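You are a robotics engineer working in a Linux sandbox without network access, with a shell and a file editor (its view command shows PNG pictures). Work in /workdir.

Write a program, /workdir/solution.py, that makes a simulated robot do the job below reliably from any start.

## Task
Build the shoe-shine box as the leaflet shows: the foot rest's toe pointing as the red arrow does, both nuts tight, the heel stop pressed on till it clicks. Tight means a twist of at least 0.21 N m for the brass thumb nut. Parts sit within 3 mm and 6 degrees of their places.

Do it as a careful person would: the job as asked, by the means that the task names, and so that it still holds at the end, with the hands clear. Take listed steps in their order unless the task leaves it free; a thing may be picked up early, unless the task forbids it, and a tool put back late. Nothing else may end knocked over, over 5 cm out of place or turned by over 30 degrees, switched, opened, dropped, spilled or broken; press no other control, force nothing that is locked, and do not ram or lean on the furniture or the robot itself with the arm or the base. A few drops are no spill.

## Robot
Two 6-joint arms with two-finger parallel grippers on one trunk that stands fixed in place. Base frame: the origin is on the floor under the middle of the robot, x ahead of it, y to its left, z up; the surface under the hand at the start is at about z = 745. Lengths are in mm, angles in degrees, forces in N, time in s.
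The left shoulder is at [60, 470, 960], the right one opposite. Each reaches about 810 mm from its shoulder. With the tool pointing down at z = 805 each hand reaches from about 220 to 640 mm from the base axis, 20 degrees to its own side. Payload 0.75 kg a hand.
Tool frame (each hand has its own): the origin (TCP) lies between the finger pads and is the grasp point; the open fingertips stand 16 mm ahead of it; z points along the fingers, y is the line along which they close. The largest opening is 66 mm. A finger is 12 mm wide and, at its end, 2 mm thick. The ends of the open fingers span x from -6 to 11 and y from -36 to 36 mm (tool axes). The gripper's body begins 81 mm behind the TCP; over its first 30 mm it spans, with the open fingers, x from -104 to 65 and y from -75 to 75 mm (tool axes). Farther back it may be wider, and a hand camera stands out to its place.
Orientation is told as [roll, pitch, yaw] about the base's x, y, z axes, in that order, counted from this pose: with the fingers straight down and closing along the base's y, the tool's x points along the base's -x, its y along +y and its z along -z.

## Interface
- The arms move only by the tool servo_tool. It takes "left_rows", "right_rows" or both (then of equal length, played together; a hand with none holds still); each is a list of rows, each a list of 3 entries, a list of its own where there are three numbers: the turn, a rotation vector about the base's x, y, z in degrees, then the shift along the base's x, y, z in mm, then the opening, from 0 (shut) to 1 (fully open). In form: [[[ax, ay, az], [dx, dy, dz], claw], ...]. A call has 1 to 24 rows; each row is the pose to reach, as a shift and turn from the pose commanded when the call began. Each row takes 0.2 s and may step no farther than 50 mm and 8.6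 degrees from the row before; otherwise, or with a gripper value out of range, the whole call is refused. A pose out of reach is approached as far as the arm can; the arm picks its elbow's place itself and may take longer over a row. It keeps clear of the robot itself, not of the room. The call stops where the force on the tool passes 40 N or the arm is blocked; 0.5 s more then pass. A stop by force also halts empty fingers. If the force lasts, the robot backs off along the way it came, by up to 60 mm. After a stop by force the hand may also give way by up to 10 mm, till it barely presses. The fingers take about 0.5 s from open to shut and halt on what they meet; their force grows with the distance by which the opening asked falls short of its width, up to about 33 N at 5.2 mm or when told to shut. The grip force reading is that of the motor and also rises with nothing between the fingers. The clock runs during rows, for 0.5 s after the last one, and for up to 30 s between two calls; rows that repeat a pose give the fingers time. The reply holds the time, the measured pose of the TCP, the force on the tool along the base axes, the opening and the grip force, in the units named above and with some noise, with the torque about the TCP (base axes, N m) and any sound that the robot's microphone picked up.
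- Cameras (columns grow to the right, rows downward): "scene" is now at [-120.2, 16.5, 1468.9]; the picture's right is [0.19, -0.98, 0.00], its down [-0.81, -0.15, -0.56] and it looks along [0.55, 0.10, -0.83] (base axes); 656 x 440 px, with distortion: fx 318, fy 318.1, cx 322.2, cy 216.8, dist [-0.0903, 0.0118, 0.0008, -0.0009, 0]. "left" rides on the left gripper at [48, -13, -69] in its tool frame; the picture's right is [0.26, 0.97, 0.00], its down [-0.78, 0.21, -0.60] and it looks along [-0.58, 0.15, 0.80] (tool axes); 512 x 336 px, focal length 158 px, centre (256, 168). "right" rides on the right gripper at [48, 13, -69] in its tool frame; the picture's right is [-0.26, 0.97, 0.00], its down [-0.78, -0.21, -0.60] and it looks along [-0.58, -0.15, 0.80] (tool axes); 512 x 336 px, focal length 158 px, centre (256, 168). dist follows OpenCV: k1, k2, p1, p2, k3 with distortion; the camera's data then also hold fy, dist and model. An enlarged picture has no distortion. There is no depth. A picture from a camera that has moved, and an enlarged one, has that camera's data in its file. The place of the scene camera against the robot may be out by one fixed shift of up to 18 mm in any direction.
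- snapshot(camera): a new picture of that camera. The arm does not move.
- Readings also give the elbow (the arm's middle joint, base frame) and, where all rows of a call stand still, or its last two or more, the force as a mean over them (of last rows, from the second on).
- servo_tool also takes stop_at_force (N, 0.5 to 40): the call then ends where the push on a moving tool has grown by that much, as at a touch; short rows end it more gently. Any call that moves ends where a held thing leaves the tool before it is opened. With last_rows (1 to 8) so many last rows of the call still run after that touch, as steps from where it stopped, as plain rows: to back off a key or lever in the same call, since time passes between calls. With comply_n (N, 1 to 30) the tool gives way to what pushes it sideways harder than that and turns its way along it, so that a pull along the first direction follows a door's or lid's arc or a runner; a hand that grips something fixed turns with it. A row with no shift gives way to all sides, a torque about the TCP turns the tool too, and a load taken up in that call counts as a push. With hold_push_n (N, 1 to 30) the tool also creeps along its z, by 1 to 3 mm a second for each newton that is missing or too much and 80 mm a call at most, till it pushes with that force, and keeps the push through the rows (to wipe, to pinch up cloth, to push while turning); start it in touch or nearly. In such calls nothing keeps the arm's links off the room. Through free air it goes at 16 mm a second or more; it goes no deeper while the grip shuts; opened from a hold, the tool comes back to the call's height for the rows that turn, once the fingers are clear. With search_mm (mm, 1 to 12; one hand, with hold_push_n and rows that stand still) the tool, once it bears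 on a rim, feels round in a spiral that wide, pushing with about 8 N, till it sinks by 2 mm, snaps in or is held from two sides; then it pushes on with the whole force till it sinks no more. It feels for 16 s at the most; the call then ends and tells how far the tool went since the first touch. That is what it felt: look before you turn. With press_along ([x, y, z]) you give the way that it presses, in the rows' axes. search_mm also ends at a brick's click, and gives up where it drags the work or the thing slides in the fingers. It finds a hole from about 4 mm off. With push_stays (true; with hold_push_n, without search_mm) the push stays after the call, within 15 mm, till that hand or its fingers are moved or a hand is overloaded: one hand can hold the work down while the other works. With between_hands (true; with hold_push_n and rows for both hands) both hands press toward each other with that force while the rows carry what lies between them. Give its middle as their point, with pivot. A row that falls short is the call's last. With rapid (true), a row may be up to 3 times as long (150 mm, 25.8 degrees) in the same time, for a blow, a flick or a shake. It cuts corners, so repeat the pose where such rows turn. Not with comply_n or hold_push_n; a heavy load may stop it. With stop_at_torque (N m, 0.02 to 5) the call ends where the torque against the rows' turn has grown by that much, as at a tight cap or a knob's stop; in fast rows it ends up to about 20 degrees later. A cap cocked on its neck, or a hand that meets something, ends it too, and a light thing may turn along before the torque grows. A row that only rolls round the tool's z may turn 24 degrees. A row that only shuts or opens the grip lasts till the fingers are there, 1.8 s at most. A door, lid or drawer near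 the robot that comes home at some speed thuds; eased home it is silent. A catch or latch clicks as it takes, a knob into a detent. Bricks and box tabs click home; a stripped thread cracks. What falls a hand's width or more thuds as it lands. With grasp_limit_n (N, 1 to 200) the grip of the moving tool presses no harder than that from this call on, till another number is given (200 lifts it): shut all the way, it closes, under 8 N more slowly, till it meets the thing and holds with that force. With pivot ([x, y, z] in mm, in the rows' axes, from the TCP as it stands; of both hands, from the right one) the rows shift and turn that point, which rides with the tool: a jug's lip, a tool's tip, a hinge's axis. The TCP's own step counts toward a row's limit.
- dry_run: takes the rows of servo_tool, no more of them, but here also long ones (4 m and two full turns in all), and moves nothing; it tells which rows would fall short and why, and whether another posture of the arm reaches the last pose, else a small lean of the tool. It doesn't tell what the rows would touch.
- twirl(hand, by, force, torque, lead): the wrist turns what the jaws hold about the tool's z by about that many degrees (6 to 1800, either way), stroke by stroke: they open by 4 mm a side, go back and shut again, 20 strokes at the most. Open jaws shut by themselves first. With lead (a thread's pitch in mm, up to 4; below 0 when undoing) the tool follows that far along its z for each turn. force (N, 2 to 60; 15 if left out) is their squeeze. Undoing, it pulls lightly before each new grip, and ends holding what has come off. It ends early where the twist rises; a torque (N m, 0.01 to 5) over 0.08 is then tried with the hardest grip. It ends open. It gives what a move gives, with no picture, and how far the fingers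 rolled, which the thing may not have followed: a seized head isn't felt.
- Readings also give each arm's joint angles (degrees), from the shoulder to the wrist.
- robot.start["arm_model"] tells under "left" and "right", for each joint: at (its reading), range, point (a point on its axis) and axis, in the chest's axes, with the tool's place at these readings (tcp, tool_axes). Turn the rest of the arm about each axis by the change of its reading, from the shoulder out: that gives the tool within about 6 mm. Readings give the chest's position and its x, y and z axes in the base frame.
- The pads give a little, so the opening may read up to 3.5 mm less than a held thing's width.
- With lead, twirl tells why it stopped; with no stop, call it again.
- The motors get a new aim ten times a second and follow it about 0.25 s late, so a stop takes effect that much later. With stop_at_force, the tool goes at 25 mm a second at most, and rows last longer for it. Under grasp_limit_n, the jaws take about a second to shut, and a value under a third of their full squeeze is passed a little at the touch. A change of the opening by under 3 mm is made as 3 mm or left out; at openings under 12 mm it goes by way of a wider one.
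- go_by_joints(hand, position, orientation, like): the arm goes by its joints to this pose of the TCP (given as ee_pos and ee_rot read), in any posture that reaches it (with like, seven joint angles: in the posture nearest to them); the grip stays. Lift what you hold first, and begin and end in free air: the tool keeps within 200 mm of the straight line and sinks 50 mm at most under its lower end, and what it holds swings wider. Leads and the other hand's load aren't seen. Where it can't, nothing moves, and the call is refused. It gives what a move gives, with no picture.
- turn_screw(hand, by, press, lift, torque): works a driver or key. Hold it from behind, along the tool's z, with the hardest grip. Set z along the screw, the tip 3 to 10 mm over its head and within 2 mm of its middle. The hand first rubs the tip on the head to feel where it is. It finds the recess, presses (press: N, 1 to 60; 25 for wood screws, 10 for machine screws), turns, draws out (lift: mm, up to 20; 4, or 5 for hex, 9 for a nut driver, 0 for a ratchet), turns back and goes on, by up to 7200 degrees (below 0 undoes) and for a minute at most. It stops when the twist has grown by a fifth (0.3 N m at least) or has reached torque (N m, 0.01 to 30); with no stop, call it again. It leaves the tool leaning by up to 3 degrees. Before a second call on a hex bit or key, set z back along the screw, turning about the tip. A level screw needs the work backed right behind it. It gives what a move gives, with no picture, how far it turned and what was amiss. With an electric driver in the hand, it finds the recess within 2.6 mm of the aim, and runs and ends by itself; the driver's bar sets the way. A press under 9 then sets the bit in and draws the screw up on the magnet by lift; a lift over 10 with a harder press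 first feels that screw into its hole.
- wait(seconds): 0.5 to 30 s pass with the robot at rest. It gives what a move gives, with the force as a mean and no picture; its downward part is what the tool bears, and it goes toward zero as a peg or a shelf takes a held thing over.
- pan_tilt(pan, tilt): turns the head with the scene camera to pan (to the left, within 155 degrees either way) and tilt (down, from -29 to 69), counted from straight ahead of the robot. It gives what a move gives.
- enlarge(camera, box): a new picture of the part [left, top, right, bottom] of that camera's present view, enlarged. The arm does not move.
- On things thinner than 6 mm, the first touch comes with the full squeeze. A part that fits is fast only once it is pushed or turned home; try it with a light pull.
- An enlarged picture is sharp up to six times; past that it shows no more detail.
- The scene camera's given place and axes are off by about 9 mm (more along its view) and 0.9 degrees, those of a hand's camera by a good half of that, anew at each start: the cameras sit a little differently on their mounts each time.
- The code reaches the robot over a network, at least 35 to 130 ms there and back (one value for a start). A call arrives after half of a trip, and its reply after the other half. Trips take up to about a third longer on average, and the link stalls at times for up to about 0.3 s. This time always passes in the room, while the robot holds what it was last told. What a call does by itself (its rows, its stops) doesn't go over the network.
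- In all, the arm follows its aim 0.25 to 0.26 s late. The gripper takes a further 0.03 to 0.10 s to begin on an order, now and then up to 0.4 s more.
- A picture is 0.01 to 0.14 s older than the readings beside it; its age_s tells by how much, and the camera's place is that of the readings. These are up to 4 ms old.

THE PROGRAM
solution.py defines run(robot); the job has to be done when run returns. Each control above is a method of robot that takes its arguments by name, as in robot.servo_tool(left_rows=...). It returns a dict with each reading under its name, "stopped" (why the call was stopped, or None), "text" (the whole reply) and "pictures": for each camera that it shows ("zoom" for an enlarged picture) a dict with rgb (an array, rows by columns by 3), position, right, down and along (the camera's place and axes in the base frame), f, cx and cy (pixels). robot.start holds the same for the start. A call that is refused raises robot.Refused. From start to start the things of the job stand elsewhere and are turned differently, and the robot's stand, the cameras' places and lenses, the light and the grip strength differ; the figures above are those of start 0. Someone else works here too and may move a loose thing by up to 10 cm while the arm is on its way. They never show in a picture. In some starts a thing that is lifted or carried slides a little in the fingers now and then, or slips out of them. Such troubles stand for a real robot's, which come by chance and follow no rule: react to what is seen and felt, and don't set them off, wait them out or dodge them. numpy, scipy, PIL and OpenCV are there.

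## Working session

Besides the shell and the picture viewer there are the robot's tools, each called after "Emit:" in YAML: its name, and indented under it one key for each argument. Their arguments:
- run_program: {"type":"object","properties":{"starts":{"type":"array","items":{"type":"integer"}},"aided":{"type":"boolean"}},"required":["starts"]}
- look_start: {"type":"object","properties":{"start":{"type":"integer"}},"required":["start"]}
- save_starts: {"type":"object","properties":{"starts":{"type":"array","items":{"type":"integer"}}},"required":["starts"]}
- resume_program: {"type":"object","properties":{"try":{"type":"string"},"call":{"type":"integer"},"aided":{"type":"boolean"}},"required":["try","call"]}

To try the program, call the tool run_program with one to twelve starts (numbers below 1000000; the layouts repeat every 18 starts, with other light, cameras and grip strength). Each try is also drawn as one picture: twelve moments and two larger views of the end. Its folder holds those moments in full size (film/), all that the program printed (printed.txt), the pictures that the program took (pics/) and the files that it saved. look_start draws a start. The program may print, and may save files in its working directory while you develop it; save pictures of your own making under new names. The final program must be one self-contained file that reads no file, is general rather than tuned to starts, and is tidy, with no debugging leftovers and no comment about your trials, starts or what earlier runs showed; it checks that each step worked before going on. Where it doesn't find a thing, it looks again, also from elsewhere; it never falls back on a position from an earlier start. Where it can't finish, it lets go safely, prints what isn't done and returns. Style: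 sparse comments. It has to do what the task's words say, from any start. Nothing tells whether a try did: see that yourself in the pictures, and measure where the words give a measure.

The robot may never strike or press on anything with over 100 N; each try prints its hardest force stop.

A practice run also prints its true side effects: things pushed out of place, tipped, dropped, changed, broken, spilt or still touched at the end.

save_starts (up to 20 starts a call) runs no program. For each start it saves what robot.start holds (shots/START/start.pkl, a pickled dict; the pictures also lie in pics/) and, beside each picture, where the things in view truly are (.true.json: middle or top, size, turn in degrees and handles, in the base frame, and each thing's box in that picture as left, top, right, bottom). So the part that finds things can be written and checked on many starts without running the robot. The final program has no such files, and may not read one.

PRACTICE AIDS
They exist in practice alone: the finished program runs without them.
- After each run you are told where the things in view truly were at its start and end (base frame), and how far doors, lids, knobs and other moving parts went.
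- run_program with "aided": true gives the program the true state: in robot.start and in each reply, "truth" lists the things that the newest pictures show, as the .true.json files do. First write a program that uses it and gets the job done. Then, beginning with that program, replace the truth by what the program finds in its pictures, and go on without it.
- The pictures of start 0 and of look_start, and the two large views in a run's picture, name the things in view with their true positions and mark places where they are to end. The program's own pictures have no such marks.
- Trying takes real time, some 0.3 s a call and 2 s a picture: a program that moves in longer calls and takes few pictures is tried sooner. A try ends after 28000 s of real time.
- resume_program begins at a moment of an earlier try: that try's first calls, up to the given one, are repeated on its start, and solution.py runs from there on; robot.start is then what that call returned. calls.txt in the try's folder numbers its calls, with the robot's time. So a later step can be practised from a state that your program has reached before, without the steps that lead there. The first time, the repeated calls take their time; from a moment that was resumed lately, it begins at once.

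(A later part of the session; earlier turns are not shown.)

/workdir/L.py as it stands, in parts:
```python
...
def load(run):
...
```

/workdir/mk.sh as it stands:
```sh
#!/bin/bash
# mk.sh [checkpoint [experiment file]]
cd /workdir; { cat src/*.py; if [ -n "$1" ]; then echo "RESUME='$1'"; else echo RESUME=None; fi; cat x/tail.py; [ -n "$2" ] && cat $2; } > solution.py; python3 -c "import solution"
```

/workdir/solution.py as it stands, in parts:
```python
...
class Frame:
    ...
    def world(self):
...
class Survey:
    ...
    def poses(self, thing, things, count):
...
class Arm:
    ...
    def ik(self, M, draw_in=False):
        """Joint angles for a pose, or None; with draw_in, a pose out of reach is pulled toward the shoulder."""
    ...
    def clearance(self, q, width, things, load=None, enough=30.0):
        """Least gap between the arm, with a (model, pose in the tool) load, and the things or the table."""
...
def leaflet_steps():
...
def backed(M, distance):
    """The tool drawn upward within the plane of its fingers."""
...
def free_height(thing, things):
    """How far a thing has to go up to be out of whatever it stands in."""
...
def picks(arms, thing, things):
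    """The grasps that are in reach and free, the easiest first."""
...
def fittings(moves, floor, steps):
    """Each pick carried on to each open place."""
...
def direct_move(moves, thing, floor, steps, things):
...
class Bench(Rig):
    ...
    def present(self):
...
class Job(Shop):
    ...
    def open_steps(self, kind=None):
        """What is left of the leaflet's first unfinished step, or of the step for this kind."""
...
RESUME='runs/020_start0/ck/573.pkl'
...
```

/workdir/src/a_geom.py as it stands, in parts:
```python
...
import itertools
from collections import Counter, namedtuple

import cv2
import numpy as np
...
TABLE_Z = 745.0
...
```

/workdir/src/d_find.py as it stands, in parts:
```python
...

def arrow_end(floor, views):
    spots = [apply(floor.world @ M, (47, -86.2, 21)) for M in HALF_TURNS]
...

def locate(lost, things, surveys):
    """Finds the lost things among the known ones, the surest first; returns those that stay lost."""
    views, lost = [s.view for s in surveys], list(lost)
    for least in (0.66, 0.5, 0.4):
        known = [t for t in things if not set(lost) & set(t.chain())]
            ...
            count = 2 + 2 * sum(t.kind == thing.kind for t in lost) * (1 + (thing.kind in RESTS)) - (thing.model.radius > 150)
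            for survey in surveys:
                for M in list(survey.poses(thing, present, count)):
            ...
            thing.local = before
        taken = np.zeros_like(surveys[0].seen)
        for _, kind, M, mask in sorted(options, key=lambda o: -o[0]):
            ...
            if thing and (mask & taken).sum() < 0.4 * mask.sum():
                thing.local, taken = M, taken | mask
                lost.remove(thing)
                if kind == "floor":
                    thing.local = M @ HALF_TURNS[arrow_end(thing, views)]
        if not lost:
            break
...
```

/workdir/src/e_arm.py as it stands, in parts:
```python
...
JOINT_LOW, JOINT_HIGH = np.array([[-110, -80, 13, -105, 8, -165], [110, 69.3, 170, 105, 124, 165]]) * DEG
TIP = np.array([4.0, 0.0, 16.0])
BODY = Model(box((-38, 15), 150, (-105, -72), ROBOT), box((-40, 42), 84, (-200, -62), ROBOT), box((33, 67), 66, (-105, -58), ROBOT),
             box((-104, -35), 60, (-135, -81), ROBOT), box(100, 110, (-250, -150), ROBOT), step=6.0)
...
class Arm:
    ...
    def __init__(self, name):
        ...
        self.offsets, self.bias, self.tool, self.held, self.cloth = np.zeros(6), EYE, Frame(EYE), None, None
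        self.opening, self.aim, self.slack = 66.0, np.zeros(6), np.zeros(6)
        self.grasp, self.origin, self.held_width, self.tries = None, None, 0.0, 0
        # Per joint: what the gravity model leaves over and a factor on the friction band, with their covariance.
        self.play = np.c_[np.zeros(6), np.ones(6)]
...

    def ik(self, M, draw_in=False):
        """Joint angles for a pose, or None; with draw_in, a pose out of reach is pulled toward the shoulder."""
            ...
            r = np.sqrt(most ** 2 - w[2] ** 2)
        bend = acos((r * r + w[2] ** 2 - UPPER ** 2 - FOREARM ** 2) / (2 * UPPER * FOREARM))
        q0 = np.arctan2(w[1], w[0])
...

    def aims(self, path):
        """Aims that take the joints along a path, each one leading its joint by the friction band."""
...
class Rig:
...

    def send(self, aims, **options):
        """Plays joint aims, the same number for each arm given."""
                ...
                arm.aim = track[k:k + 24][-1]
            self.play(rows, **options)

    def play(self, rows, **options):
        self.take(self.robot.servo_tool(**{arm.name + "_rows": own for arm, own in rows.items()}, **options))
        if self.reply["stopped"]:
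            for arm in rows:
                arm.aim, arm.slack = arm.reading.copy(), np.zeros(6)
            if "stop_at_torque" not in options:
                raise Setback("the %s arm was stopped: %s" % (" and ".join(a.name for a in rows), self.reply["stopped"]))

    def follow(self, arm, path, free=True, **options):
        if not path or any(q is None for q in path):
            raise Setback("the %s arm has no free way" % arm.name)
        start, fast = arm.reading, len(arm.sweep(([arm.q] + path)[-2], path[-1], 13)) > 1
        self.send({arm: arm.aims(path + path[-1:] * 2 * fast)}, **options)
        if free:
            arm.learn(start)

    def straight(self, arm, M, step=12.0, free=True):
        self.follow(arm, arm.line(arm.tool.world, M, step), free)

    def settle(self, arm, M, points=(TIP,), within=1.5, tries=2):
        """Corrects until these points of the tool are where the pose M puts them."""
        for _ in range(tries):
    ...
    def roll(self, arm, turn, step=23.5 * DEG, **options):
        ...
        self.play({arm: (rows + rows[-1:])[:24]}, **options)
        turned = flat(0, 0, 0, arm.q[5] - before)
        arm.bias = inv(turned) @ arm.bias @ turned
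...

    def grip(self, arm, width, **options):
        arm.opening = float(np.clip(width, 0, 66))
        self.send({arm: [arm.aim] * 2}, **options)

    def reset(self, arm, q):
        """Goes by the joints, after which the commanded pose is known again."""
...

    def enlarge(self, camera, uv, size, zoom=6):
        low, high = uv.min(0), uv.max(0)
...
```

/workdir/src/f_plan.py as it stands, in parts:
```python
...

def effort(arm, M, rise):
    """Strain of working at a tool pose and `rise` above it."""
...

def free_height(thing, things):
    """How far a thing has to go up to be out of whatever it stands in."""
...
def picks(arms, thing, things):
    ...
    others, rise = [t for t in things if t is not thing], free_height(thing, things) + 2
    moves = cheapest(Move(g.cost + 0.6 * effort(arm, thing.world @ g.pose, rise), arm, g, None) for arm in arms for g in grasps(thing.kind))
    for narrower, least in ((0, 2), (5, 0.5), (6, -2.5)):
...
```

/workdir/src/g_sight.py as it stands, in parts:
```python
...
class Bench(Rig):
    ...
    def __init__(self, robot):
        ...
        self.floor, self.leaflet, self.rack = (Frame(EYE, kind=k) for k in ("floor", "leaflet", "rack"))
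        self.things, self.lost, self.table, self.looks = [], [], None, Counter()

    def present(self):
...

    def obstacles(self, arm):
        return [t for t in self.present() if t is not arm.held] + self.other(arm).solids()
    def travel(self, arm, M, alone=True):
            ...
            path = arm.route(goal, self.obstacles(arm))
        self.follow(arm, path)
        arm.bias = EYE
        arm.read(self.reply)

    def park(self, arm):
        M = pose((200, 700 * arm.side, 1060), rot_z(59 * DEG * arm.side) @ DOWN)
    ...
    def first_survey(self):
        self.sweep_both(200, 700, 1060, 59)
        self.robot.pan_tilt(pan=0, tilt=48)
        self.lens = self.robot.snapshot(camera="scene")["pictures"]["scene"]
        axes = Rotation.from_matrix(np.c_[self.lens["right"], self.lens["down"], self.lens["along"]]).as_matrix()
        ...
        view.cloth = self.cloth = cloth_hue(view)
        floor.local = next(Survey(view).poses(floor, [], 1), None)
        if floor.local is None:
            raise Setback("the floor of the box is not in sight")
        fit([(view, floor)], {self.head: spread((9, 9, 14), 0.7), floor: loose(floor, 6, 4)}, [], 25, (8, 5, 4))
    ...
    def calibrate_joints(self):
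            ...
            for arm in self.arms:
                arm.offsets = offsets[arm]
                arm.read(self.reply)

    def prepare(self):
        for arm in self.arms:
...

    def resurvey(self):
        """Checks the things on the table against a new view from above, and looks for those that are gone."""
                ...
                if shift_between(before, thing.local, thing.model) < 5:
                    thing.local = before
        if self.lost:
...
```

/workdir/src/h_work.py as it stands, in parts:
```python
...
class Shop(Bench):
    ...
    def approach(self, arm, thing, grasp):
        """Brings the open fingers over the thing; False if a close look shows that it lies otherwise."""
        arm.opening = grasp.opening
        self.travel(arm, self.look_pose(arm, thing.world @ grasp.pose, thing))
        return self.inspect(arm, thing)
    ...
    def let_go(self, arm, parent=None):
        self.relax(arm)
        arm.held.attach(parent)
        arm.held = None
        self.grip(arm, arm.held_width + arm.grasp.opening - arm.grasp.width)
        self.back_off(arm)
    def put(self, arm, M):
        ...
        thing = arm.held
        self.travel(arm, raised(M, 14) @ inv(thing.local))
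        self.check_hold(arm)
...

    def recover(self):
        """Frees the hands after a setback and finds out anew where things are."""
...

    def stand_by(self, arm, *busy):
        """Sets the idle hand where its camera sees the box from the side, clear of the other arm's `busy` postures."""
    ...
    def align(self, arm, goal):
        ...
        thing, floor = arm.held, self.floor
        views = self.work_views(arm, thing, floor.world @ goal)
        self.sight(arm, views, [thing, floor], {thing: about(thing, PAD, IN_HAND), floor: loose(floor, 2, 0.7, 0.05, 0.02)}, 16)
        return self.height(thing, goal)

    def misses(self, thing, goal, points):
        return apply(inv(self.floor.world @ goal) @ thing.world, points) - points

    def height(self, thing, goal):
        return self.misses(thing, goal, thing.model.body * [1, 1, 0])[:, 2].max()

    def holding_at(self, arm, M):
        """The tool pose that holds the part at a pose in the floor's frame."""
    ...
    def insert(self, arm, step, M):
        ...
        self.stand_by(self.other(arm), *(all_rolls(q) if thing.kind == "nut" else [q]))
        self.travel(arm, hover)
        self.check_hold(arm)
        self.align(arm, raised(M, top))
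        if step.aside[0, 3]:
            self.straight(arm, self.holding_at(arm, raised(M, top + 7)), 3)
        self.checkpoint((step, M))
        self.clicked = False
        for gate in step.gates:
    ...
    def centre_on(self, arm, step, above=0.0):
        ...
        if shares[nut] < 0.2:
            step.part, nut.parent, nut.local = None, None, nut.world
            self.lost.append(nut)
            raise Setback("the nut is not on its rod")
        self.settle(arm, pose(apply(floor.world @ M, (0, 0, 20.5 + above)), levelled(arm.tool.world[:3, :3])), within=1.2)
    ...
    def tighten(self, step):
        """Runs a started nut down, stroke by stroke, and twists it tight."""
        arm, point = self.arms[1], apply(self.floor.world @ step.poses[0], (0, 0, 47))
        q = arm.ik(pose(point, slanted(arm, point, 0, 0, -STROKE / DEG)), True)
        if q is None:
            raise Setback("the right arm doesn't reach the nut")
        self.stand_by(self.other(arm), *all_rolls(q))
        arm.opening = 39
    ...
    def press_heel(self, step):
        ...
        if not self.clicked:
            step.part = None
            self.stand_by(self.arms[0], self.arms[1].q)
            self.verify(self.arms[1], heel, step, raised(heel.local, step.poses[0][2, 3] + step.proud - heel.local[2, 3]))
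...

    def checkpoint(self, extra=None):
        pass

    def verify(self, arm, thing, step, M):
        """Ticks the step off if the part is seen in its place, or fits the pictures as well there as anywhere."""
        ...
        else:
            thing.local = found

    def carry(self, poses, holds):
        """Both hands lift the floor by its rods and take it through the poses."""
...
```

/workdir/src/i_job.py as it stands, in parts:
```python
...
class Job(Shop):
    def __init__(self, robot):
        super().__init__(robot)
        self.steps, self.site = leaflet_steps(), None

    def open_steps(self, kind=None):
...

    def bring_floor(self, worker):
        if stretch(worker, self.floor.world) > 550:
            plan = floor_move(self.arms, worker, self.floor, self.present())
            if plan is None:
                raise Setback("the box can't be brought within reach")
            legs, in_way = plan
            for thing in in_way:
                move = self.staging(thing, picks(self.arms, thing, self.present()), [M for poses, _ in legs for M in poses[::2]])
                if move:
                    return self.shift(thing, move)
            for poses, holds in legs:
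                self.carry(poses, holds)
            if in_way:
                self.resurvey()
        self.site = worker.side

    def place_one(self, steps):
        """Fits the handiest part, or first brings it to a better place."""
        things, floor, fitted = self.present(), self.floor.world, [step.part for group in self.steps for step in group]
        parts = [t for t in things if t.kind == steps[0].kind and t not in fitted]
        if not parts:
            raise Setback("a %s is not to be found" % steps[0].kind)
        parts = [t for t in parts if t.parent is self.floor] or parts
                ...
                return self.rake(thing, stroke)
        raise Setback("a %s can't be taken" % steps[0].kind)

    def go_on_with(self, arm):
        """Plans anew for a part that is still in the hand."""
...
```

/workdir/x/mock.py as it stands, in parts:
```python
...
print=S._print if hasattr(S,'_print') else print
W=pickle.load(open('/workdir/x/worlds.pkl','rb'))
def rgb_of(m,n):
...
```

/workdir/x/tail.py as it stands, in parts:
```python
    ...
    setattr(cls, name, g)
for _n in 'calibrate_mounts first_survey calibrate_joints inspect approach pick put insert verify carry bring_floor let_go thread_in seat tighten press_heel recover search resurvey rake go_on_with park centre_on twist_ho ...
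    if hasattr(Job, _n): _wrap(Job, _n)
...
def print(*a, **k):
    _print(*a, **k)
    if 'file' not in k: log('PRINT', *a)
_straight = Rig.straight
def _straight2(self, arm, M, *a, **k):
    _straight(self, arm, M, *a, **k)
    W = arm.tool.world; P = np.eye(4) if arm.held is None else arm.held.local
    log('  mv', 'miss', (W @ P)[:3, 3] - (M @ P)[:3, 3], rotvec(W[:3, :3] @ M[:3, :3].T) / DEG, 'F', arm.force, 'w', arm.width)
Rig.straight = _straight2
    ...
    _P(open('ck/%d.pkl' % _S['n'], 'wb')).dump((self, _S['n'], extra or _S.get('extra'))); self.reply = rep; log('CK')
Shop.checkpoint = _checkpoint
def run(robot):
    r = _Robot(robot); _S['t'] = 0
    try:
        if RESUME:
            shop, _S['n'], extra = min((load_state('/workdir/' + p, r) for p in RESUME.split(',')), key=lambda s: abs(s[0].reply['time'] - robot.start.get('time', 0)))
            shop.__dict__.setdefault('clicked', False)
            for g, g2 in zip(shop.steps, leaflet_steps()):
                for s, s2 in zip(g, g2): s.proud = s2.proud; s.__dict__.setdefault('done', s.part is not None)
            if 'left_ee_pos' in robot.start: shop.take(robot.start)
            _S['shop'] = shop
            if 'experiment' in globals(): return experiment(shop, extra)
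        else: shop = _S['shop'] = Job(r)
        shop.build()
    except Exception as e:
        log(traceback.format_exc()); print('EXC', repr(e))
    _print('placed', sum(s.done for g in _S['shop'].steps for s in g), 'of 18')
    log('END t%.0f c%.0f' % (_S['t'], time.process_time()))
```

```bash
cd /workdir; export OMP_NUM_THREADS=1 OPENBLAS_NUM_THREADS=1; cat > t46.py <<'E'
from solution import *
job,n,_=load_state('runs/020_start8/ck/324.pkl')
for g,g2 in zip(job.steps,leaflet_steps()):
    for s,s2 in zip(g,g2): s.proud=s2.proud; s.done=s.part is not None
things=job.present(); steps=job.open_steps(); fitted=[s.part for g in job.steps for s in g]
print(pf(job.floor.world),pf(job.rack.world),[pf(job.floor.world@s.poses[0]) for s in steps])
for t in things:
    if t.kind=='end wall' and t not in fitted:
        print(pf(t.world),pf(t.local),free_height(t,things))
        mv=picks(job.arms,t,things); print(len(mv))
        for m in mv: print(m.arm.name,'%.2f'%m.cost,pf(m.grasp.pose),m.grasp.opening)
        F=fittings(mv,job.floor.world,steps); print(len(F))
        others=[x for x in things if x is not t]
        for m in F[:20]:
            M=job.floor.world@m.target[1]@m.grasp.pose
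            print('%.2f'%m.cost,pf(m.grasp.pose),[round(m.arm.clearance(m.arm.ik(backed(M,d),d>0),m.grasp.opening,others,None,10),1) for d in (0,14,30,50)])
E
python3 t46.py 2>&1 | head -70
```

```text
(303.0 113.4 745.0 y89.9 t0.1) (563.6 419.3 743.7 y-1.6 t0.5) ['(302.8 -6.1 766.1 y179.9 t0.1)']
(657.6 416.7 749.0 y88.4 t0.5) (94.0 0.0 6.0 y90.0 t0.0) 20
1
left 4.59 (-25.5 0.0 78.3 y0.0 t24.0) 19.0
2
5.10 (-25.5 0.0 78.3 y0.0 t24.0) [np.float64(2.7), np.float64(2.8), np.float64(3.6), 10]
5.15 (-25.5 0.0 78.3 y0.0 t24.0) [np.float64(2.7), np.float64(2.8), np.float64(3.3), 10]
```

```bash
cd /workdir; ls shots | sort -n | tr '\n' ' '; cat > t47.py <<'E'
import json,glob,os,numpy as np
for s in sorted(map(int,os.listdir('shots')),key=lambda s:(s%18,s)):
    T={}
    for f in glob.glob('shots/%d/pics/*.true.json'%s):
        d=json.load(open(f)); d=d if isinstance(d,list) else d.get('things',d)
        for t in d: T[t['name']]=t
    if s==0: print(list(T))
    print(s%18,s,[(n[:10],t.get('centre'),t.get('yaw')) for n,t in T.items() if 'rack' in n or 'floor' in n or 'end' in n])
E
python3 t47.py | cut -c1-260
```

```text
0 1 2 3 4 5 6 7 8 9 10 11 12 13 14 15 16 17 ['shine box floor', 'grooved corner post', 'notched side wall', 'tall end wall', 'eared divider', 'cross rail', 'turned pillar', 'long bridge bar', 'sole-shaped foot rest']
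0 0 [('shine box ', [450.0, 6.0, 817.0], 5.0), ('tall end w', [592.0, 390.0, 792.0], -90.0)]
1 1 [('shine box ', [529.0, 89.0, 817.0], -85.0), ('tall end w', [633.0, 400.0, 792.0], -90.0)]
2 2 [('shine box ', [569.0, 17.0, 817.0], -93.0), ('tall end w', [591.0, 352.0, 792.0], -90.0)]
3 3 [('shine box ', [573.0, 157.0, 817.0], -101.0), ('tall end w', [618.0, 451.0, 792.0], -89.0)]
4 4 [('shine box ', [490.0, 98.0, 817.0], -163.0), ('tall end w', [633.0, 400.0, 792.0], -90.0)]
5 5 [('shine box ', [502.0, 60.0, 817.0], 171.0), ('tall end w', [633.0, 400.0, 792.0], -90.0)]
6 6 [('shine box ', [567.0, -32.0, 817.0], -83.0), ('tall end w', [633.0, 300.0, 792.0], -90.0)]
7 7 [('shine box ', [568.0, 144.0, 817.0], -95.0), ('tall end w', [633.0, 450.0, 792.0], -90.0)]
8 8 [('shine box ', [474.0, 61.0, 817.0], 155.0), ('tall end w', [654.0, 411.0, 792.0], -92.0)]
9 9 [('shine box ', [535.0, -18.0, 817.0], -84.0), ('tall end w', [556.0, 300.0, 792.0], -93.0)]
10 10 [('shine box ', [518.0, 35.0, 817.0], -90.0), ('tall end w', [571.0, 372.0, 792.0], -101.0)]
11 11 [('shine box ', [536.0, -40.0, 817.0], -89.0), ('tall end w', [625.0, 313.0, 792.0], -91.0)]
12 12 [('shine box ', [551.0, 32.0, 817.0], -88.0), ('tall end w', [610.0, 364.0, 792.0], -90.0)]
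13 13 [('shine box ', [394.0, 126.0, 817.0], -179.0), ('tall end w', [529.0, 360.0, 792.0], -95.0)]
14 14 [('shine box ', [502.0, 54.0, 817.0], -90.0), ('tall end w', [536.0, 367.0, 792.0], -105.0)]
15 15 [('shine box ', [558.0, -9.0, 817.0], 169.0), ('tall end w', [612.0, 341.0, 792.0], -88.0)]
16 16 [('shine box ', [417.0, 99.0, 817.0], -21.0), ('tall end w', [546.0, 419.0, 792.0], -110.0)]
17 17 [('shine box ', [429.0, 31.0, 817.0], -145.0), ('tall end w', [534.0, 396.0, 792.0], -78.0)]
```

Emit:
save_starts:
  starts: [26,44,62,80,98,116,24,42,60,78]

```text
shots/26: start.pkl, pics/000_scene.true.json, pics/000_right.true.json, pics/000_left.true.json
shots/44: start.pkl, pics/000_scene.true.json, pics/000_right.true.json, pics/000_left.true.json
shots/62: start.pkl, pics/000_scene.true.json, pics/000_right.true.json, pics/000_left.true.json
shots/80: start.pkl, pics/000_scene.true.json, pics/000_right.true.json, pics/000_left.true.json
shots/98: start.pkl, pics/000_scene.true.json, pics/000_right.true.json, pics/000_left.true.json
shots/116: start.pkl, pics/000_scene.true.json, pics/000_right.true.json, pics/000_left.true.json
shots/24: start.pkl, pics/000_scene.true.json, pics/000_right.true.json, pics/000_left.true.json
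shots/42: start.pkl, pics/000_scene.true.json, pics/000_right.true.json, pics/000_left.true.json
shots/60: start.pkl, pics/000_scene.true.json, pics/000_right.true.json, pics/000_left.true.json
shots/78: start.pkl, pics/000_scene.true.json, pics/000_right.true.json, pics/000_left.true.json
```

```bash
cd /workdir; python3 t47.py | cut -c1-260 | grep "^8 \|^6 "; python3 - <<'E'
import pickle,numpy as np
for s in (8,26,44,62,80,98,116):
    d=pickle.load(open('shots/%d/start.pkl'%s,'rb')); print(s,d['chest position'],d['left_ee_pos'],d['pictures']['scene']['position'])
E
```

```text
6 6 [('shine box ', [567.0, -32.0, 817.0], -83.0), ('tall end w', [633.0, 300.0, 792.0], -90.0)]
6 24 [('shine box ', [567.0, -32.0, 817.0], -83.0), ('tall end w', [633.0, 300.0, 792.0], -90.0)]
6 42 [('shine box ', [567.0, -32.0, 817.0], -83.0), ('tall end w', [633.0, 300.0, 792.0], -90.0)]
6 60 [('shine box ', [567.0, -32.0, 817.0], -83.0), ('tall end w', [633.0, 300.0, 792.0], -90.0)]
6 78 [('shine box ', [567.0, -32.0, 817.0], -83.0), ('tall end w', [633.0, 300.0, 792.0], -90.0)]
8 8 [('shine box ', [474.0, 61.0, 817.0], 155.0), ('tall end w', [654.0, 411.0, 792.0], -92.0)]
8 26 [('shine box ', [474.0, 61.0, 817.0], 155.0), ('tall end w', [654.0, 411.0, 792.0], -92.0)]
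8 44 [('shine box ', [474.0, 61.0, 817.0], 155.0), ('tall end w', [654.0, 411.0, 792.0], -92.0)]
8 62 [('shine box ', [474.0, 61.0, 817.0], 155.0), ('tall end w', [654.0, 411.0, 792.0], -92.0)]
8 80 [('shine box ', [474.0, 61.0, 817.0], 155.0), ('tall end w', [654.0, 411.0, 792.0], -92.0)]
8 98 [('shine box ', [474.0, 61.0, 817.0], 155.0), ('tall end w', [654.0, 411.0, 792.0], -92.0)]
8 116 [('shine box ', [474.0, 61.0, 817.0], 155.0), ('tall end w', [654.0, 411.0, 792.0], -92.0)]
8 [0.1, -0.0, 960.0] [360.3, 211.2, 990.2] [-116.5  -13.3 1472.3]
26 [0.2, -0.0, 959.9] [306.9, 177.0, 1068.8] [ -98.9   -7.  1496. ]
44 [0.0, -0.1, 960.0] [260.1, 128.2, 1073.8] [-103.8   13.4 1488.8]
62 [-0.1, 0.2, 960.1] [425.8, 261.3, 1009.6] [-115.9    6.2 1472.1]
80 [-0.1, -0.1, 960.0] [330.1, 126.2, 1002.5] [-109.2    8.3 1480.4]
98 [-0.0, 0.0, 960.0] [387.4, 154.7, 960.3] [-107.6    4.6 1482. ]
116 [-0.1, 0.1, 960.2] [407.9, 239.5, 1004.5] [ -99.9   -1.9 1493.8]
```

```bash
cd /workdir; export OMP_NUM_THREADS=1 OPENBLAS_NUM_THREADS=1; cat >> t46.py <<'E'
        print(direct_move(mv,t,job.floor.world,steps,things) is not None)
E
python3 t46.py 2>&1 | tail -1; grep -n "least in" runs/020_start8/solution.py; grep -v "fit#" runs/020_start8/log.txt | sed -n '/approach L end wall/,/can.t be taken/p' | cut -c1-170 | head -50
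```

```text
False
658:    for least in (0.66, 0.5, 0.4):
1112:    for narrower, least in ((0, 2), (5, 0.5), (6, -2.5)):
1128:    return next((m for least in (5.5, 1)[thing.kind not in WALLS:] for m in fittings(moves, floor, steps)
 295  approach L end wall(611.2 417.1 749.7 y88.7 t0.2) g(-28.4 -0.0 79.9 y180.0 t12.0) t475 c96
 296   inspect L end wall(611.2 417.1 749.7 y88.7 t0.2) t482 c96
 297    -> True
 297   -> True
 297  pick L end wall(610.8 418.5 749.3 y88.6 t0.3) g(-28.4 -0.0 79.9 y180.0 t12.0) t482 c96
 299     mv miss [ 0.59  0.19 -1.79] [0.12 0.15 0.12] F [ 1.7 -1.2  1. ] w 17.8
 303  insert L end wall (119.5 0.0 21.0 y90.0 t0.0) t489 c96
 308     off [0.5 -10.5 7.5 0.0 -0.3 0.4]
 309     mv miss [-1.51  2.09 -2.44] [0.17 0.09 0.01] F [-2.2  1.9 -0.4] w 4.9
 309   CK
 309   thread_in L (119.5 0.0 21.0 y90.0 t0.0) . t497 c97
 314      off [0.0 -0.6 -7.5 -0.5 -2.0 0.1]
 314   seat L (119.5 0.0 21.0 y90.0 t0.0) t505 c98
 315      mv miss [ 0.38 -0.17  2.74] [-0.14  0.09 -0.04] F [0.7 0.5 9.9] w 4.9
 318      off [0.2 0.0 0.2 0.5 -0.2 0.1]
 318   let_go L floor(303.0 113.5 745.0 y89.9 t0.1) t511 c100
 321   verify L end wall(303.0 233.1 766.1 y180.0 t0.6) end wall (119.5 0.0 21.0 y90.0 t0.0) t516 c100
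 324      PLACED end wall [-0.8 -0.3 0.2 0.1 0.1 -0.2] 0.48
 324  CK
 324  PRINT Setback: a end wall can't be taken
```

```bash
cd /workdir; cp -r src /tmp/src_025; cat > /tmp/p.py <<'E'
import sys; sys.path.insert(0,'/workdir/x')
from ed import *
# ---- arm
sub('e_arm','''TIP = np.array([4.0, 0.0, 16.0])
''','''REACH = UPPER + FOREARM - 4
TIP = np.array([4.0, 0.0, 16.0])
''')
sub('e_arm','''        self.opening, self.aim, self.slack = 66.0, np.zeros(6), np.zeros(6)
        self.grasp, self.origin, self.held_width, self.tries = None, None, 0.0, 0
''','''        self.opening, self.aim, self.slack, self.adrift = 66.0, np.zeros(6), np.zeros(6), False
        self.grasp, self.origin, self.target, self.held_width, self.tries = None, None, None, 0.0, 0
''')
cut('e_arm','    def ik(self, M, draw_in=False):','        bend = acos(','''    def leaned(self, M):
        """The pose, leaned a little about the fingertips where that brings the wrist within reach."""
        w = M[:3, 3] - WRIST * M[:3, 2] - self.shoulder
        if norm(w) <= REACH:
            return M
        axis, tip = np.cross(M[:3, 2], unit(w)), apply(M, TIP)
        angle = min((norm(w) - REACH) / ((WRIST + TIP[2]) * norm(axis) + 1), 4.5 * DEG)
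        return pose(tip, rotmat(angle * unit(axis))) @ pose(-tip) @ M

    def ik(self, M, draw_in=False):
        """Joint angles for a pose, or None; with draw_in, a pose out of reach is leaned and pulled toward the shoulder."""
        M = self.leaned(M) if draw_in else M
        w = M[:3, 3] - WRIST * M[:3, 2] - self.shoulder
        r, most = np.hypot(w[0], w[1]), REACH + 3.7 * (not draw_in)
        if r * r + w[2] ** 2 > most ** 2:
            if not draw_in or abs(w[2]) > most:
                return None
            r = np.sqrt(most ** 2 - w[2] ** 2)
''')
cut('e_arm','    def play(self, rows, **options):','    def straight(','''    def play(self, rows, **options):
        try:
            self.take(self.robot.servo_tool(**{arm.name + "_rows": own for arm, own in rows.items()}, **options))
            stopped = self.reply["stopped"]
        except self.robot.Refused as refusal:
            stopped = "refused: %s" % refusal
        if stopped:
            for arm in rows:
                arm.aim, arm.slack, arm.adrift = arm.aim_for(arm.q, 0), np.zeros(6), True
            if "torque" not in stopped:
                raise Setback(stopped)

    def follow(self, arm, path, free=True):
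        if not path or any(q is None for q in path):
            raise Setback("the %s arm has no free way" % arm.name)
        start, fast = arm.reading, len(arm.sweep(([arm.q] + path)[-2], path[-1], 13)) > 1
        self.send({arm: arm.aims(path + path[-1:] * 2 * fast)})
        if free and not arm.adrift:
            arm.learn(start)

''')
sub('e_arm','''    def send(self, aims, **options):''','''    def send(self, aims):''')
sub('e_arm','''            self.play(rows, **options)
''','''            self.play(rows)
''')
sub('e_arm','''    def grip(self, arm, width, **options):
        arm.opening = float(np.clip(width, 0, 66))
        self.send({arm: [arm.aim] * 2}, **options)
''','''    def grip(self, arm, width):
        arm.opening = float(np.clip(width, 0, 66))
        self.send({arm: [arm.aim] * 2})
''')
cut('e_arm','    def reset(self, arm, q):','    def enlarge(','''    def reset(self, arm):
        """Goes by the joints to where the arm is, after which its commanded pose is known exactly."""
        aim = arm.aim_for(arm.q, 0)
        M = arm.fk(aim)
        like = np.insert(aim * ([-1, 1, 1, -1, 1, -1] if arm.side > 0 else 1), 2, 0) / DEG
        self.take(self.robot.go_by_joints(hand=arm.name, position=M[:3, 3].tolist(), like=like.tolist(),
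                                          orientation=Rotation.from_matrix(M[:3, :3] @ DOWN).as_euler("xyz", degrees=True).tolist()))
        arm.aim, arm.slack, arm.adrift = aim, np.zeros(6), False

''')
sub('e_arm','''        turned = flat(0, 0, 0, arm.q[5] - before)''','''        turned = flat(0, 0, 0, arm.q[5] - before)''')
# ---- plan
cut('f_plan','def effort(','def free_height','''def effort(arm, M, rise, lean=False):
    """Strain of working at a tool pose and `rise` above it; with `lean`, the tool may lean to reach."""
    if M[2, 2] > -0.25:
        return np.inf
    costs = []
    for wanted in (M, raised(M, rise)):
        reached = arm.leaned(wanted) if lean else wanted
        q = arm.ik(reached)
        if q is None:
            return np.inf
        costs.append(arm.strain(q) + (norm(reached[:3, 2] - wanted[:3, 2]) / (2 * DEG)) ** 2)
    return max(costs)


def roomy(arm, M, grasp, things, least=2.0):
    """Whether the hand can come to this grasp, shut there and leave."""
    stages = [(0, grasp.opening), (14, grasp.opening), (30, grasp.opening), (50, grasp.opening), (0, grasp.width)]
    postures = ((arm.ik(backed(M, d), True), width) for d, width in stages)
    return all(q is not None and arm.clearance(q, width, things, None, max(least, 0) + 1) > least for q, width in postures)


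''')
sub('f_plan','''Move(g.cost + 0.6 * effort(arm, thing.world @ g.pose, rise), arm, g, None) for arm in arms for g in grasps(thing.kind))''',
 '''Move(g.cost + 0.6 * effort(arm, thing.world @ g.pose, rise, True), arm, g, None)
                     for arm in arms for g in grasps(thing.kind))''')
# ---- find
sub('d_find','''def locate(lost, things, surveys):
    """Finds the lost things among the known ones, the surest first; returns those that stay lost."""
    views, lost = [s.view for s in surveys], list(lost)
''','''def locate(lost, things, survey, shunned=()):
    """Finds the lost things among the known ones, the surest first, but not at shunned poses; returns those that stay lost."""
    view, lost = survey.view, list(lost)
''')
cut('d_find','            for survey in surveys:','            thing.local = before','''            for thing.local in list(survey.poses(thing, present, count)):
                score = judge(thing, present, [view], int(11 * view.f / (survey.eye[2] - TABLE_Z)))
                if score > least and all(norm((thing.local - M)[:3] @ np.r_[thing.model.centre, 1]) > 12 for M in shunned):
                    options.append((score + 0.0005 * thing.model.radius, thing.kind, thing.local, survey.cover([thing])))
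''')
sub('d_find','surveys[0].seen','survey.seen')
sub('d_find','''                thing.local, taken = M, taken | mask
                lost.remove(thing)
                if kind == "floor":
                    thing.local = M @ HALF_TURNS[arrow_end(thing, views)]
''','''                about_turn = kind == "floor" and M[:3, 0] @ thing.local[:3, 0] < 0
                thing.local, taken = M @ HALF_TURNS[int(about_turn)], taken | mask
                lost.remove(thing)
''')
cut('d_find','def arrow_end(','def locate(','''def by_arrow(floor, view):
    """The floor's pose, turned about if that is where its red arrow is."""
    spots = [apply(floor.world @ M, (47, -86.2, 21)) for M in HALF_TURNS]
    return floor.local @ HALF_TURNS[np.argmax(materials(view, view.colours(view.pixels(spots)[None]))[0, :, RED])]


''')
E
python3 /tmp/p.py; grep -n "locate(\|arrow_end\|self.reset" src/*.py
```

```text
src/d_find.py:175:def locate(lost, things, survey, shunned=()):
src/g_sight.py:108:        floor.local = floor.local @ HALF_TURNS[arrow_end(floor, [view])]
src/g_sight.py:113:        self.lost = locate([rack], self.things, [survey])
src/g_sight.py:119:        self.lost = locate(self.lost + parts, self.things, [Survey(view, self.table)])
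src/g_sight.py:169:            self.reset(arm, arm.q)
src/g_sight.py:188:            self.lost = locate(self.lost, self.things, [Survey(view, self.table)])
src/g_sight.py:201:                self.lost = locate(self.lost, self.things, [Survey(self.hand_view(arm, around(point, 160, 80)), self.table)])
src/g_sight.py:255:            if not locate([thing], self.present(), [Survey(view, self.table)]):
```

```bash
cd /workdir; cat > /tmp/p.py <<'E'
import sys; sys.path.insert(0,'/workdir/x')
from ed import *
sub('a_geom','from collections import Counter, namedtuple\n','from collections import Counter, namedtuple\nfrom contextlib import suppress\n')
sub('e_arm','''    def aims(self, path):''','''    def halt(self):
        """After a stop the commanded pose is only roughly known."""
        self.aim, self.slack, self.adrift = self.aim_for(self.q, 0), np.zeros(6), True

    def aims(self, path):''')
sub('e_arm','''                arm.aim, arm.slack, arm.adrift = arm.aim_for(arm.q, 0), np.zeros(6), True
            if "torque"''','''                arm.halt()
            if "torque"''')
cut('e_arm','        aim = arm.aim_for(arm.q, 0)\n        M = arm.fk(aim)','    def enlarge(','''        arm.halt()
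        M = arm.fk(arm.aim)
        like = np.insert(arm.aim * ([-1, 1, 1, -1, 1, -1] if arm.side > 0 else 1), 2, 0) / DEG
        orientation = Rotation.from_matrix(M[:3, :3] @ DOWN).as_euler("xyz", degrees=True)
        with suppress(self.robot.Refused):
            self.take(self.robot.go_by_joints(hand=arm.name, position=M[:3, 3].tolist(), orientation=orientation.tolist(), like=like.tolist()))
            arm.adrift = False

''')
cut('d_find','def by_arrow(','def locate(','''def by_arrow(floor, views):
    """The floor's pose, turned about if that is where its red arrow is."""
    spots = np.array([apply(floor.world @ M, [(44, -90, 21), (44, -82, 21), (47, -86, 21), (53, -86, 21)]) for M in HALF_TURNS])
    red = sum(materials(v, v.colours(v.pixels(spots)))[..., RED] * v.holds(v.pixels(spots)) for v in views)
    return floor.local @ HALF_TURNS[red.sum(1).argmax()]


''')
sub('g_sight','''        self.things, self.lost, self.table, self.looks = [], [], None, Counter()
''','''        self.things, self.lost, self.shunned, self.table, self.looks = [], [], [], None, Counter()
        self.ready = self.surveyed = False
''')
sub('g_sight','''    def obstacles(self, arm):''','''    def lose(self, thing):
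        """The next survey looks for the thing, and elsewhere than where it was thought to be."""
        thing.attach(None)
        self.lost.append(thing)
        self.shunned.append(thing.world)

    def obstacles(self, arm):''')
sub('g_sight','''        self.follow(arm, path)
        arm.bias = EYE
''','''        self.follow(arm, path)
        if arm.adrift:
            self.reset(arm)
        arm.bias = EYE
''')
sub('g_sight','''        self.robot.pan_tilt(pan=0, tilt=48)
''','''        self.robot.pan_tilt(pan=(0, 8, -8)[self.looks[self.head] % 3], tilt=48)
        self.looks[self.head] += 1
''')
sub('g_sight','''        floor.local = next(Survey(view).poses(floor, [], 1), None)
        if floor.local is None:
''','''        floor.local = next(Survey(view).poses(floor, [], 1), EYE)
        if floor.local is EYE:
''')
sub('g_sight','floor.local @ HALF_TURNS[arrow_end(floor, [view])]','by_arrow(floor, [view])')
sub('g_sight','self.things, [survey])','self.things, survey)')
sub('g_sight','locate(self.lost + parts, self.things, [Survey(view, self.table)])','locate(self.lost + parts, self.things, Survey(view, self.table))')
sub('g_sight','''                arm.offsets = offsets[arm]
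                arm.read(self.reply)
''','''                arm.offsets = offsets[arm]
                arm.read(self.reply)
        floor.local = by_arrow(floor, [view for _, _, view in sightings])
''')
cut('g_sight','            self.reset(arm, arm.q)','    def resurvey(','''            self.reset(arm)
        self.calibrate_mounts()
        self.first_survey()
        self.calibrate_joints()
        before = self.floor.world
        self.resurvey()
        if shift_between(before, self.floor.world, self.floor.model) > 8:
            raise Setback("the floor of the box moved while the arms were calibrated on it")
        self.ready = True

''')
sub('g_sight','''            self.lost = locate(self.lost, self.things, [Survey(view, self.table)])
        self.search()
''','''            self.lost = locate(self.lost, self.things, Survey(view, self.table), self.shunned)
        self.shunned, self.surveyed = [], True
        self.search()
''')
sub('g_sight','[Survey(self.hand_view(arm, around(point, 160, 80)), self.table)])','Survey(self.hand_view(arm, around(point, 160, 80)), self.table))')
sub('g_sight','''            if not locate([thing], self.present(), [Survey(view, self.table)]):
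                return False
''','''            if not locate([thing], self.present(), Survey(view, self.table)):
                return False
        if thing is base or self.looks[thing] > 2:
            self.lose(thing)
''')
# ---- work
sub('h_work','''        arm.opening = grasp.opening
        self.travel(arm, self.look_pose''','''        arm.opening, self.surveyed = grasp.opening, False
        self.travel(arm, self.look_pose''')
sub('h_work','''        arm.held.attach(parent)
        arm.held = None
''','''        arm.held.attach(parent)
        arm.held = arm.target = None
''')
sub('h_work','''        self.travel(arm, raised(M, 14) @ inv(thing.local))''','''        self.travel(arm, raised(M, 20 if thing.kind in WALLS else 14) @ inv(thing.local))''')
cut('h_work','    def recover(self):','    def stand_by(','''    def trace_slip(self, arm):
        """A part that slipped out is in its place if it was over it, where it lay if it was barely lifted, and else lost."""
        thing, target, (parent, local) = arm.held, arm.target, arm.origin
        self.let_go(arm)
        if target:
            step, M = target
            thing.parent, thing.local = self.floor, raised(M, step.proud)
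            self.verify(arm, thing, step, thing.local)
        elif norm(thing.world[:3, 3] - Frame(local, parent).world[:3, 3]) < 60:
            thing.parent, thing.local = parent, local
        else:
            self.lost.append(thing)

    def recover(self):
        """Frees the hands after a setback and finds out anew where things are."""
        for arm in self.arms:
            if arm.held:
                self.grip(arm, 0)
                if not arm.gripping:
                    self.trace_slip(arm)
                elif free_height(arm.held, self.present()) > 4:
                    self.lift(arm)
            arm.target = None
        self.resurvey()

''')
sub('h_work','''        views = self.work_views(arm, thing, floor.world @ goal)
        self.sight(arm, views, [thing, floor], {thing: about(thing, PAD, IN_HAND), floor: loose(floor, 2, 0.7, 0.05, 0.02)}, 16)
        return self.height(thing, goal)
''','''        views = self.work_views(arm, thing, floor.world @ goal)
        for again in (False, True):
            if again:
                self.check_hold(arm)
            shares = self.sight(arm, views, [thing, floor], {thing: about(thing, PAD, IN_HAND), floor: loose(floor, 2, 0.7, 0.05, 0.02)}, 16)
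            if shares[thing] > 0.3 and arm.gripping:
                break
        if shares[floor] < 0.2:
            raise Setback("the box is not where it was")
        return self.height(thing, goal)
''')
sub('h_work','''        self.travel(arm, hover)
        self.check_hold(arm)
''','''        self.travel(arm, hover)
        self.check_hold(arm)
        arm.target = step, M
''')
sub('h_work','''        self.checkpoint((step, M))
''','')
sub('h_work','''    def checkpoint(self, extra=None):
        pass

''','')
sub('h_work','''        else:
            thing.local = found
''','''        else:
            thing.local = found if share > 0.25 else M
''')
sub('h_work','''            step.part, nut.parent, nut.local = None, None, nut.world
            self.lost.append(nut)
''','''            step.part = None
''')
sub('h_work','''        arm, point = self.arms[1], apply(self.floor.world @ step.poses[0], (0, 0, 47))
        q = arm.ik(pose(point, slanted(arm, point, 0, 0, -STROKE / DEG)), True)
        if q is None:
            raise Setback("the right arm doesn't reach the nut")
''','''        point = apply(self.floor.world @ step.poses[0], (0, 0, 47))
        arm = self.arms[int(point[1] < 30)]
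        q = arm.ik(pose(point, slanted(arm, point, 0, 0, -STROKE / DEG)), True)
        if q is None:
            raise Setback("the %s arm doesn't reach the nut" % arm.name)
''')
# ---- job
sub('i_job','''        self.steps, self.site = leaflet_steps(), None
''','''        self.steps, self.site, self.site_pose, self.setbacks = leaflet_steps(), None, EYE, 0

    def undone(self):
        return [step.kind for group in self.steps for step in group if not step.done]
''')
cut('i_job','    def bring_floor(','    def place_one(','''    def bring_floor(self, worker):
        """Carries the box to where the worker reaches it well, after clearing its way."""
        if stretch(worker, self.floor.world) > 550:
            legs, in_way = floor_move(self.arms, worker, self.floor, self.present()) or ([], [])
            if not legs and self.setbacks < 2:
                raise Setback("the box can't be brought within reach")
            for thing in in_way:
                move = self.staging(thing, picks(self.arms, thing, self.present()), [M for poses, _ in legs for M in poses[::2]])
                if move:
                    return self.shift(thing, move)
            if not self.surveyed:
                return self.resurvey()
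            for poses, holds in legs:
                self.carry(poses, holds)
            if in_way:
                self.resurvey()
        self.site, self.site_pose = worker.side, self.floor.world

''')
sub('i_job','''        raise Setback("a %s can't be taken" % steps[0].kind)
''','''        if self.setbacks % 2:
            self.lose(parts[0])
        raise Setback("no %s can be taken" % steps[0].kind)
''')
sub('i_job','''raise Setback("a %s is not to be found" % steps[0].kind)''','''raise Setback("no %s is to be found" % steps[0].kind)''')
cut('i_job','    def go_on_with(',None,'''    def as_held(self, arm):
        return [Move(0, arm, arm.grasp._replace(pose=inv(arm.held.local), cost=0), None)]

    def go_on_with(self, arm):
        """Plans anew for a part that is still in the hand."""
        thing, steps, move = arm.held, self.open_steps(), None
        if thing.kind == steps[0].kind and self.site == steps[0].side:
            move = direct_move(self.as_held(arm), thing, self.floor.world, steps, self.present() if thing.kind not in WALLS else [])
        arm.tries += 1
        if move and arm.tries < 3:
            self.shift(thing, move)
        else:
            self.set_aside(arm)

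    def set_aside(self, arm):
        """Sets the held part on a free spot, or back where it was taken."""
        thing, (parent, local) = arm.held, arm.origin
        move = thing.kind not in WALLS and self.staging(thing, self.as_held(arm))
        if move:
            self.put(arm, move.target)
        elif parent is not self.floor:
            self.put(arm, Frame(local, parent).world)
            thing.parent, thing.local = parent, local
        else:
            raise Setback("there is no place for the %s" % thing.kind)

    def advance(self):
        if not self.ready:
            return self.prepare()
        steps = self.open_steps()
        if shift_between(self.site_pose, self.floor.world, self.floor.model) > 25:
            self.site = None
        for arm in self.arms:
            if arm.held:
                return self.go_on_with(arm)
        if self.site != steps[0].side:
            return self.bring_floor(self.arms[steps[0].side < 0])
        for step in steps:
            if step.part:
                return self.tighten(step) if step.kind == "nut" else self.press_heel(step)
        self.place_one(steps)

    def build(self):
        trouble = False
        for _ in range(160):
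            left = len(self.undone())
            if not left or self.setbacks > 8:
                break
            try:
                if trouble and self.ready:
                    self.recover()
                else:
                    self.advance()
                trouble = False
            except Exception as setback:
                print("Setback:", setback)
                self.setbacks, trouble = self.setbacks + 1, True
            if len(self.undone()) < left:
                self.setbacks = 0

    def finish(self):
        for arm in self.arms:
            with suppress(Setback):
                if arm.held:
                    self.set_aside(arm)
                self.park(arm)
        left = Counter(self.undone())
        print("Not done: " + ", ".join("%s (%d)" % item for item in left.items()) if left else "The box is built.")


def run(robot):
    job = Job(robot)
    job.build()
    job.finish()
''')
# ---- tail
sub('x/tail.py','''Shop.checkpoint = _checkpoint
''','''_advance = Job.advance
def _advance2(self):
    if self.ready: _checkpoint(self)
    return _advance(self)
Job.advance = _advance2
''')
sub('x/tail.py','''    if 'file' not in k: log('PRINT', *a)
''','''    if 'file' not in k: log('PRINT', *a)
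    if a and a[0] == 'Setback:':
        if not isinstance(a[1], Setback): log(traceback.format_exc())
        _S['sb'] = _S.get('sb', 0) + 1
        if _S['sb'] >= globals().get('MOST_SETBACKS', 14): raise KeyboardInterrupt
''')
cut('x/tail.py','def run(robot):',None,'''def run(robot):
    r = _Robot(robot); _S['t'] = 0
    try:
        if RESUME:
            shop, _S['n'], extra = min((load_state('/workdir/' + p, r) for p in RESUME.split(',')), key=lambda s: abs(s[0].reply['time'] - robot.start.get('time', 0)))
            for k, v in dict(clicked=False, ready=True, surveyed=False, shunned=[], site_pose=shop.floor.world, setbacks=0).items(): shop.__dict__.setdefault(k, v)
            for a in shop.arms: a.__dict__.setdefault('adrift', False); a.__dict__.setdefault('target', None)
            for g, g2 in zip(shop.steps, leaflet_steps()):
                for s, s2 in zip(g, g2): s.proud = s2.proud; s.__dict__.setdefault('done', s.part is not None)
            if 'left_ee_pos' in robot.start: shop.take(robot.start)
            _S['shop'] = shop
            if 'experiment' in globals(): return experiment(shop, extra)
        else: shop = _S['shop'] = Job(r)
        shop.build(); shop.finish()
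    except (Exception, KeyboardInterrupt) as e:
        log(traceback.format_exc()); print('EXC', repr(e))
    _print('placed', sum(s.done for g in _S['shop'].steps for s in g), 'of 18')
    log('END t%.0f c%.0f' % (_S['t'], time.process_time()))
''')
sub('x/tail.py','recover search resurvey','recover trace_slip set_aside lose reset search resurvey')
E
python3 /tmp/p.py; cat > x/e3.py <<'E'
MOST_SETBACKS = 2
def experiment(self, extra):
    step, M = extra; arm = self.arms[1]
    self.insert(arm, step, M)
    self.build(); self.finish(); truth(self, apply(self.floor.world, (0, 0, 170)), 'foot', 'floor')
E
./mk.sh; python3 t46.py | tail -30; grep -h "fit#" runs/020_start*/log.txt | grep "| T.* floo" | grep -o "floo:[0-9.]*" | sort | uniq -c | head -8
```

```text
left 3.37 (-27.2 -0.0 86.5 y180.0 t6.0) 19.0
left 3.39 (-30.0 0.0 87.0 y0.0 t0.0) 19.0
left 3.42 (26.8 0.0 87.6 y0.0 t24.0) 19.0
left 3.42 (20.8 0.0 87.6 y0.0 t24.0) 19.0
left 3.43 (-12.2 -0.0 87.1 y180.0 t36.0) 19.0
left 3.44 (-24.5 0.0 83.4 y0.0 t30.0) 19.0
left 3.46 (-14.6 0.0 87.6 y0.0 t12.0) 19.0
left 3.50 (32.8 0.0 87.6 y0.0 t24.0) 19.0
487
1.35 (21.2 0.0 80.5 y0.0 t6.0) [np.float64(4.1), np.float64(5.6), np.float64(6.8), np.float64(7.8)]
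1.38 (20.0 0.0 81.0 y0.0 t0.0) [np.float64(3.7), np.float64(3.6), np.float64(4.4), np.float64(7.6)]
1.38 (13.3 -0.0 81.4 y180.0 t6.0) [np.float64(2.4), np.float64(2.4), np.float64(2.9), np.float64(6.2)]
1.42 (12.0 -0.0 81.0 y0.0 t0.0) [np.float64(1.7), np.float64(1.8), np.float64(1.6), np.float64(5.6)]
1.42 (-9.6 0.0 79.9 y0.0 t12.0) [np.float64(1.0), np.float64(1.0), np.float64(1.0), np.float64(4.1)]
1.42 (21.2 0.0 80.5 y0.0 t6.0) [np.float64(4.1), np.float64(5.2), np.float64(6.3), np.float64(7.8)]
1.43 (-10.8 0.0 80.5 y0.0 t6.0) [np.float64(1.4), np.float64(1.5), np.float64(1.4), np.float64(4.9)]
1.45 (20.0 0.0 81.0 y0.0 t0.0) [np.float64(4.0), np.float64(3.8), np.float64(3.8), np.float64(7.4)]
1.45 (-17.4 -0.0 81.6 y180.0 t12.0) [np.float64(2.1), np.float64(2.1), np.float64(2.0), np.float64(6.3)]
1.45 (13.3 -0.0 81.4 y180.0 t6.0) [np.float64(2.3), np.float64(2.1), np.float64(2.2), np.float64(6.7)]
1.48 (14.6 -0.0 81.6 y180.0 t12.0) [np.float64(3.6), np.float64(3.7), np.float64(4.2), np.float64(6.6)]
1.49 (-9.6 0.0 79.9 y0.0 t12.0) [np.float64(1.0), np.float64(1.0), np.float64(1.0), np.float64(4.5)]
1.49 (12.0 -0.0 81.0 y0.0 t0.0) [np.float64(1.5), np.float64(1.6), np.float64(1.6), np.float64(6.1)]
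1.50 (-10.8 0.0 80.5 y0.0 t6.0) [np.float64(1.2), np.float64(1.3), np.float64(1.2), np.float64(5.4)]
1.51 (-18.7 -0.0 81.4 y180.0 t6.0) [np.float64(2.8), np.float64(2.8), np.float64(3.0), np.float64(7.1)]
1.52 (-17.4 -0.0 81.6 y180.0 t12.0) [np.float64(2.1), np.float64(2.1), np.float64(2.1), np.float64(6.3)]
1.53 (22.4 0.0 79.9 y0.0 t12.0) [np.float64(5.9), np.float64(7.8), np.float64(7.8), np.float64(7.8)]
1.53 (26.0 0.0 81.0 y0.0 t0.0) [np.float64(4.1), np.float64(6.6), np.float64(10.0), 10]
1.54 (27.2 0.0 80.5 y0.0 t6.0) [np.float64(5.2), 10, 10, 10]
1.55 (18.7 0.0 81.4 y0.0 t6.0) [np.float64(2.8), np.float64(2.8), np.float64(3.0), np.float64(7.1)]
True
      1 floo:0.06
      1 floo:0.17
      1 floo:0.20
      1 floo:0.21
      1 floo:0.23
      1 floo:0.24
      1 floo:0.27
      6 floo:0.29
```

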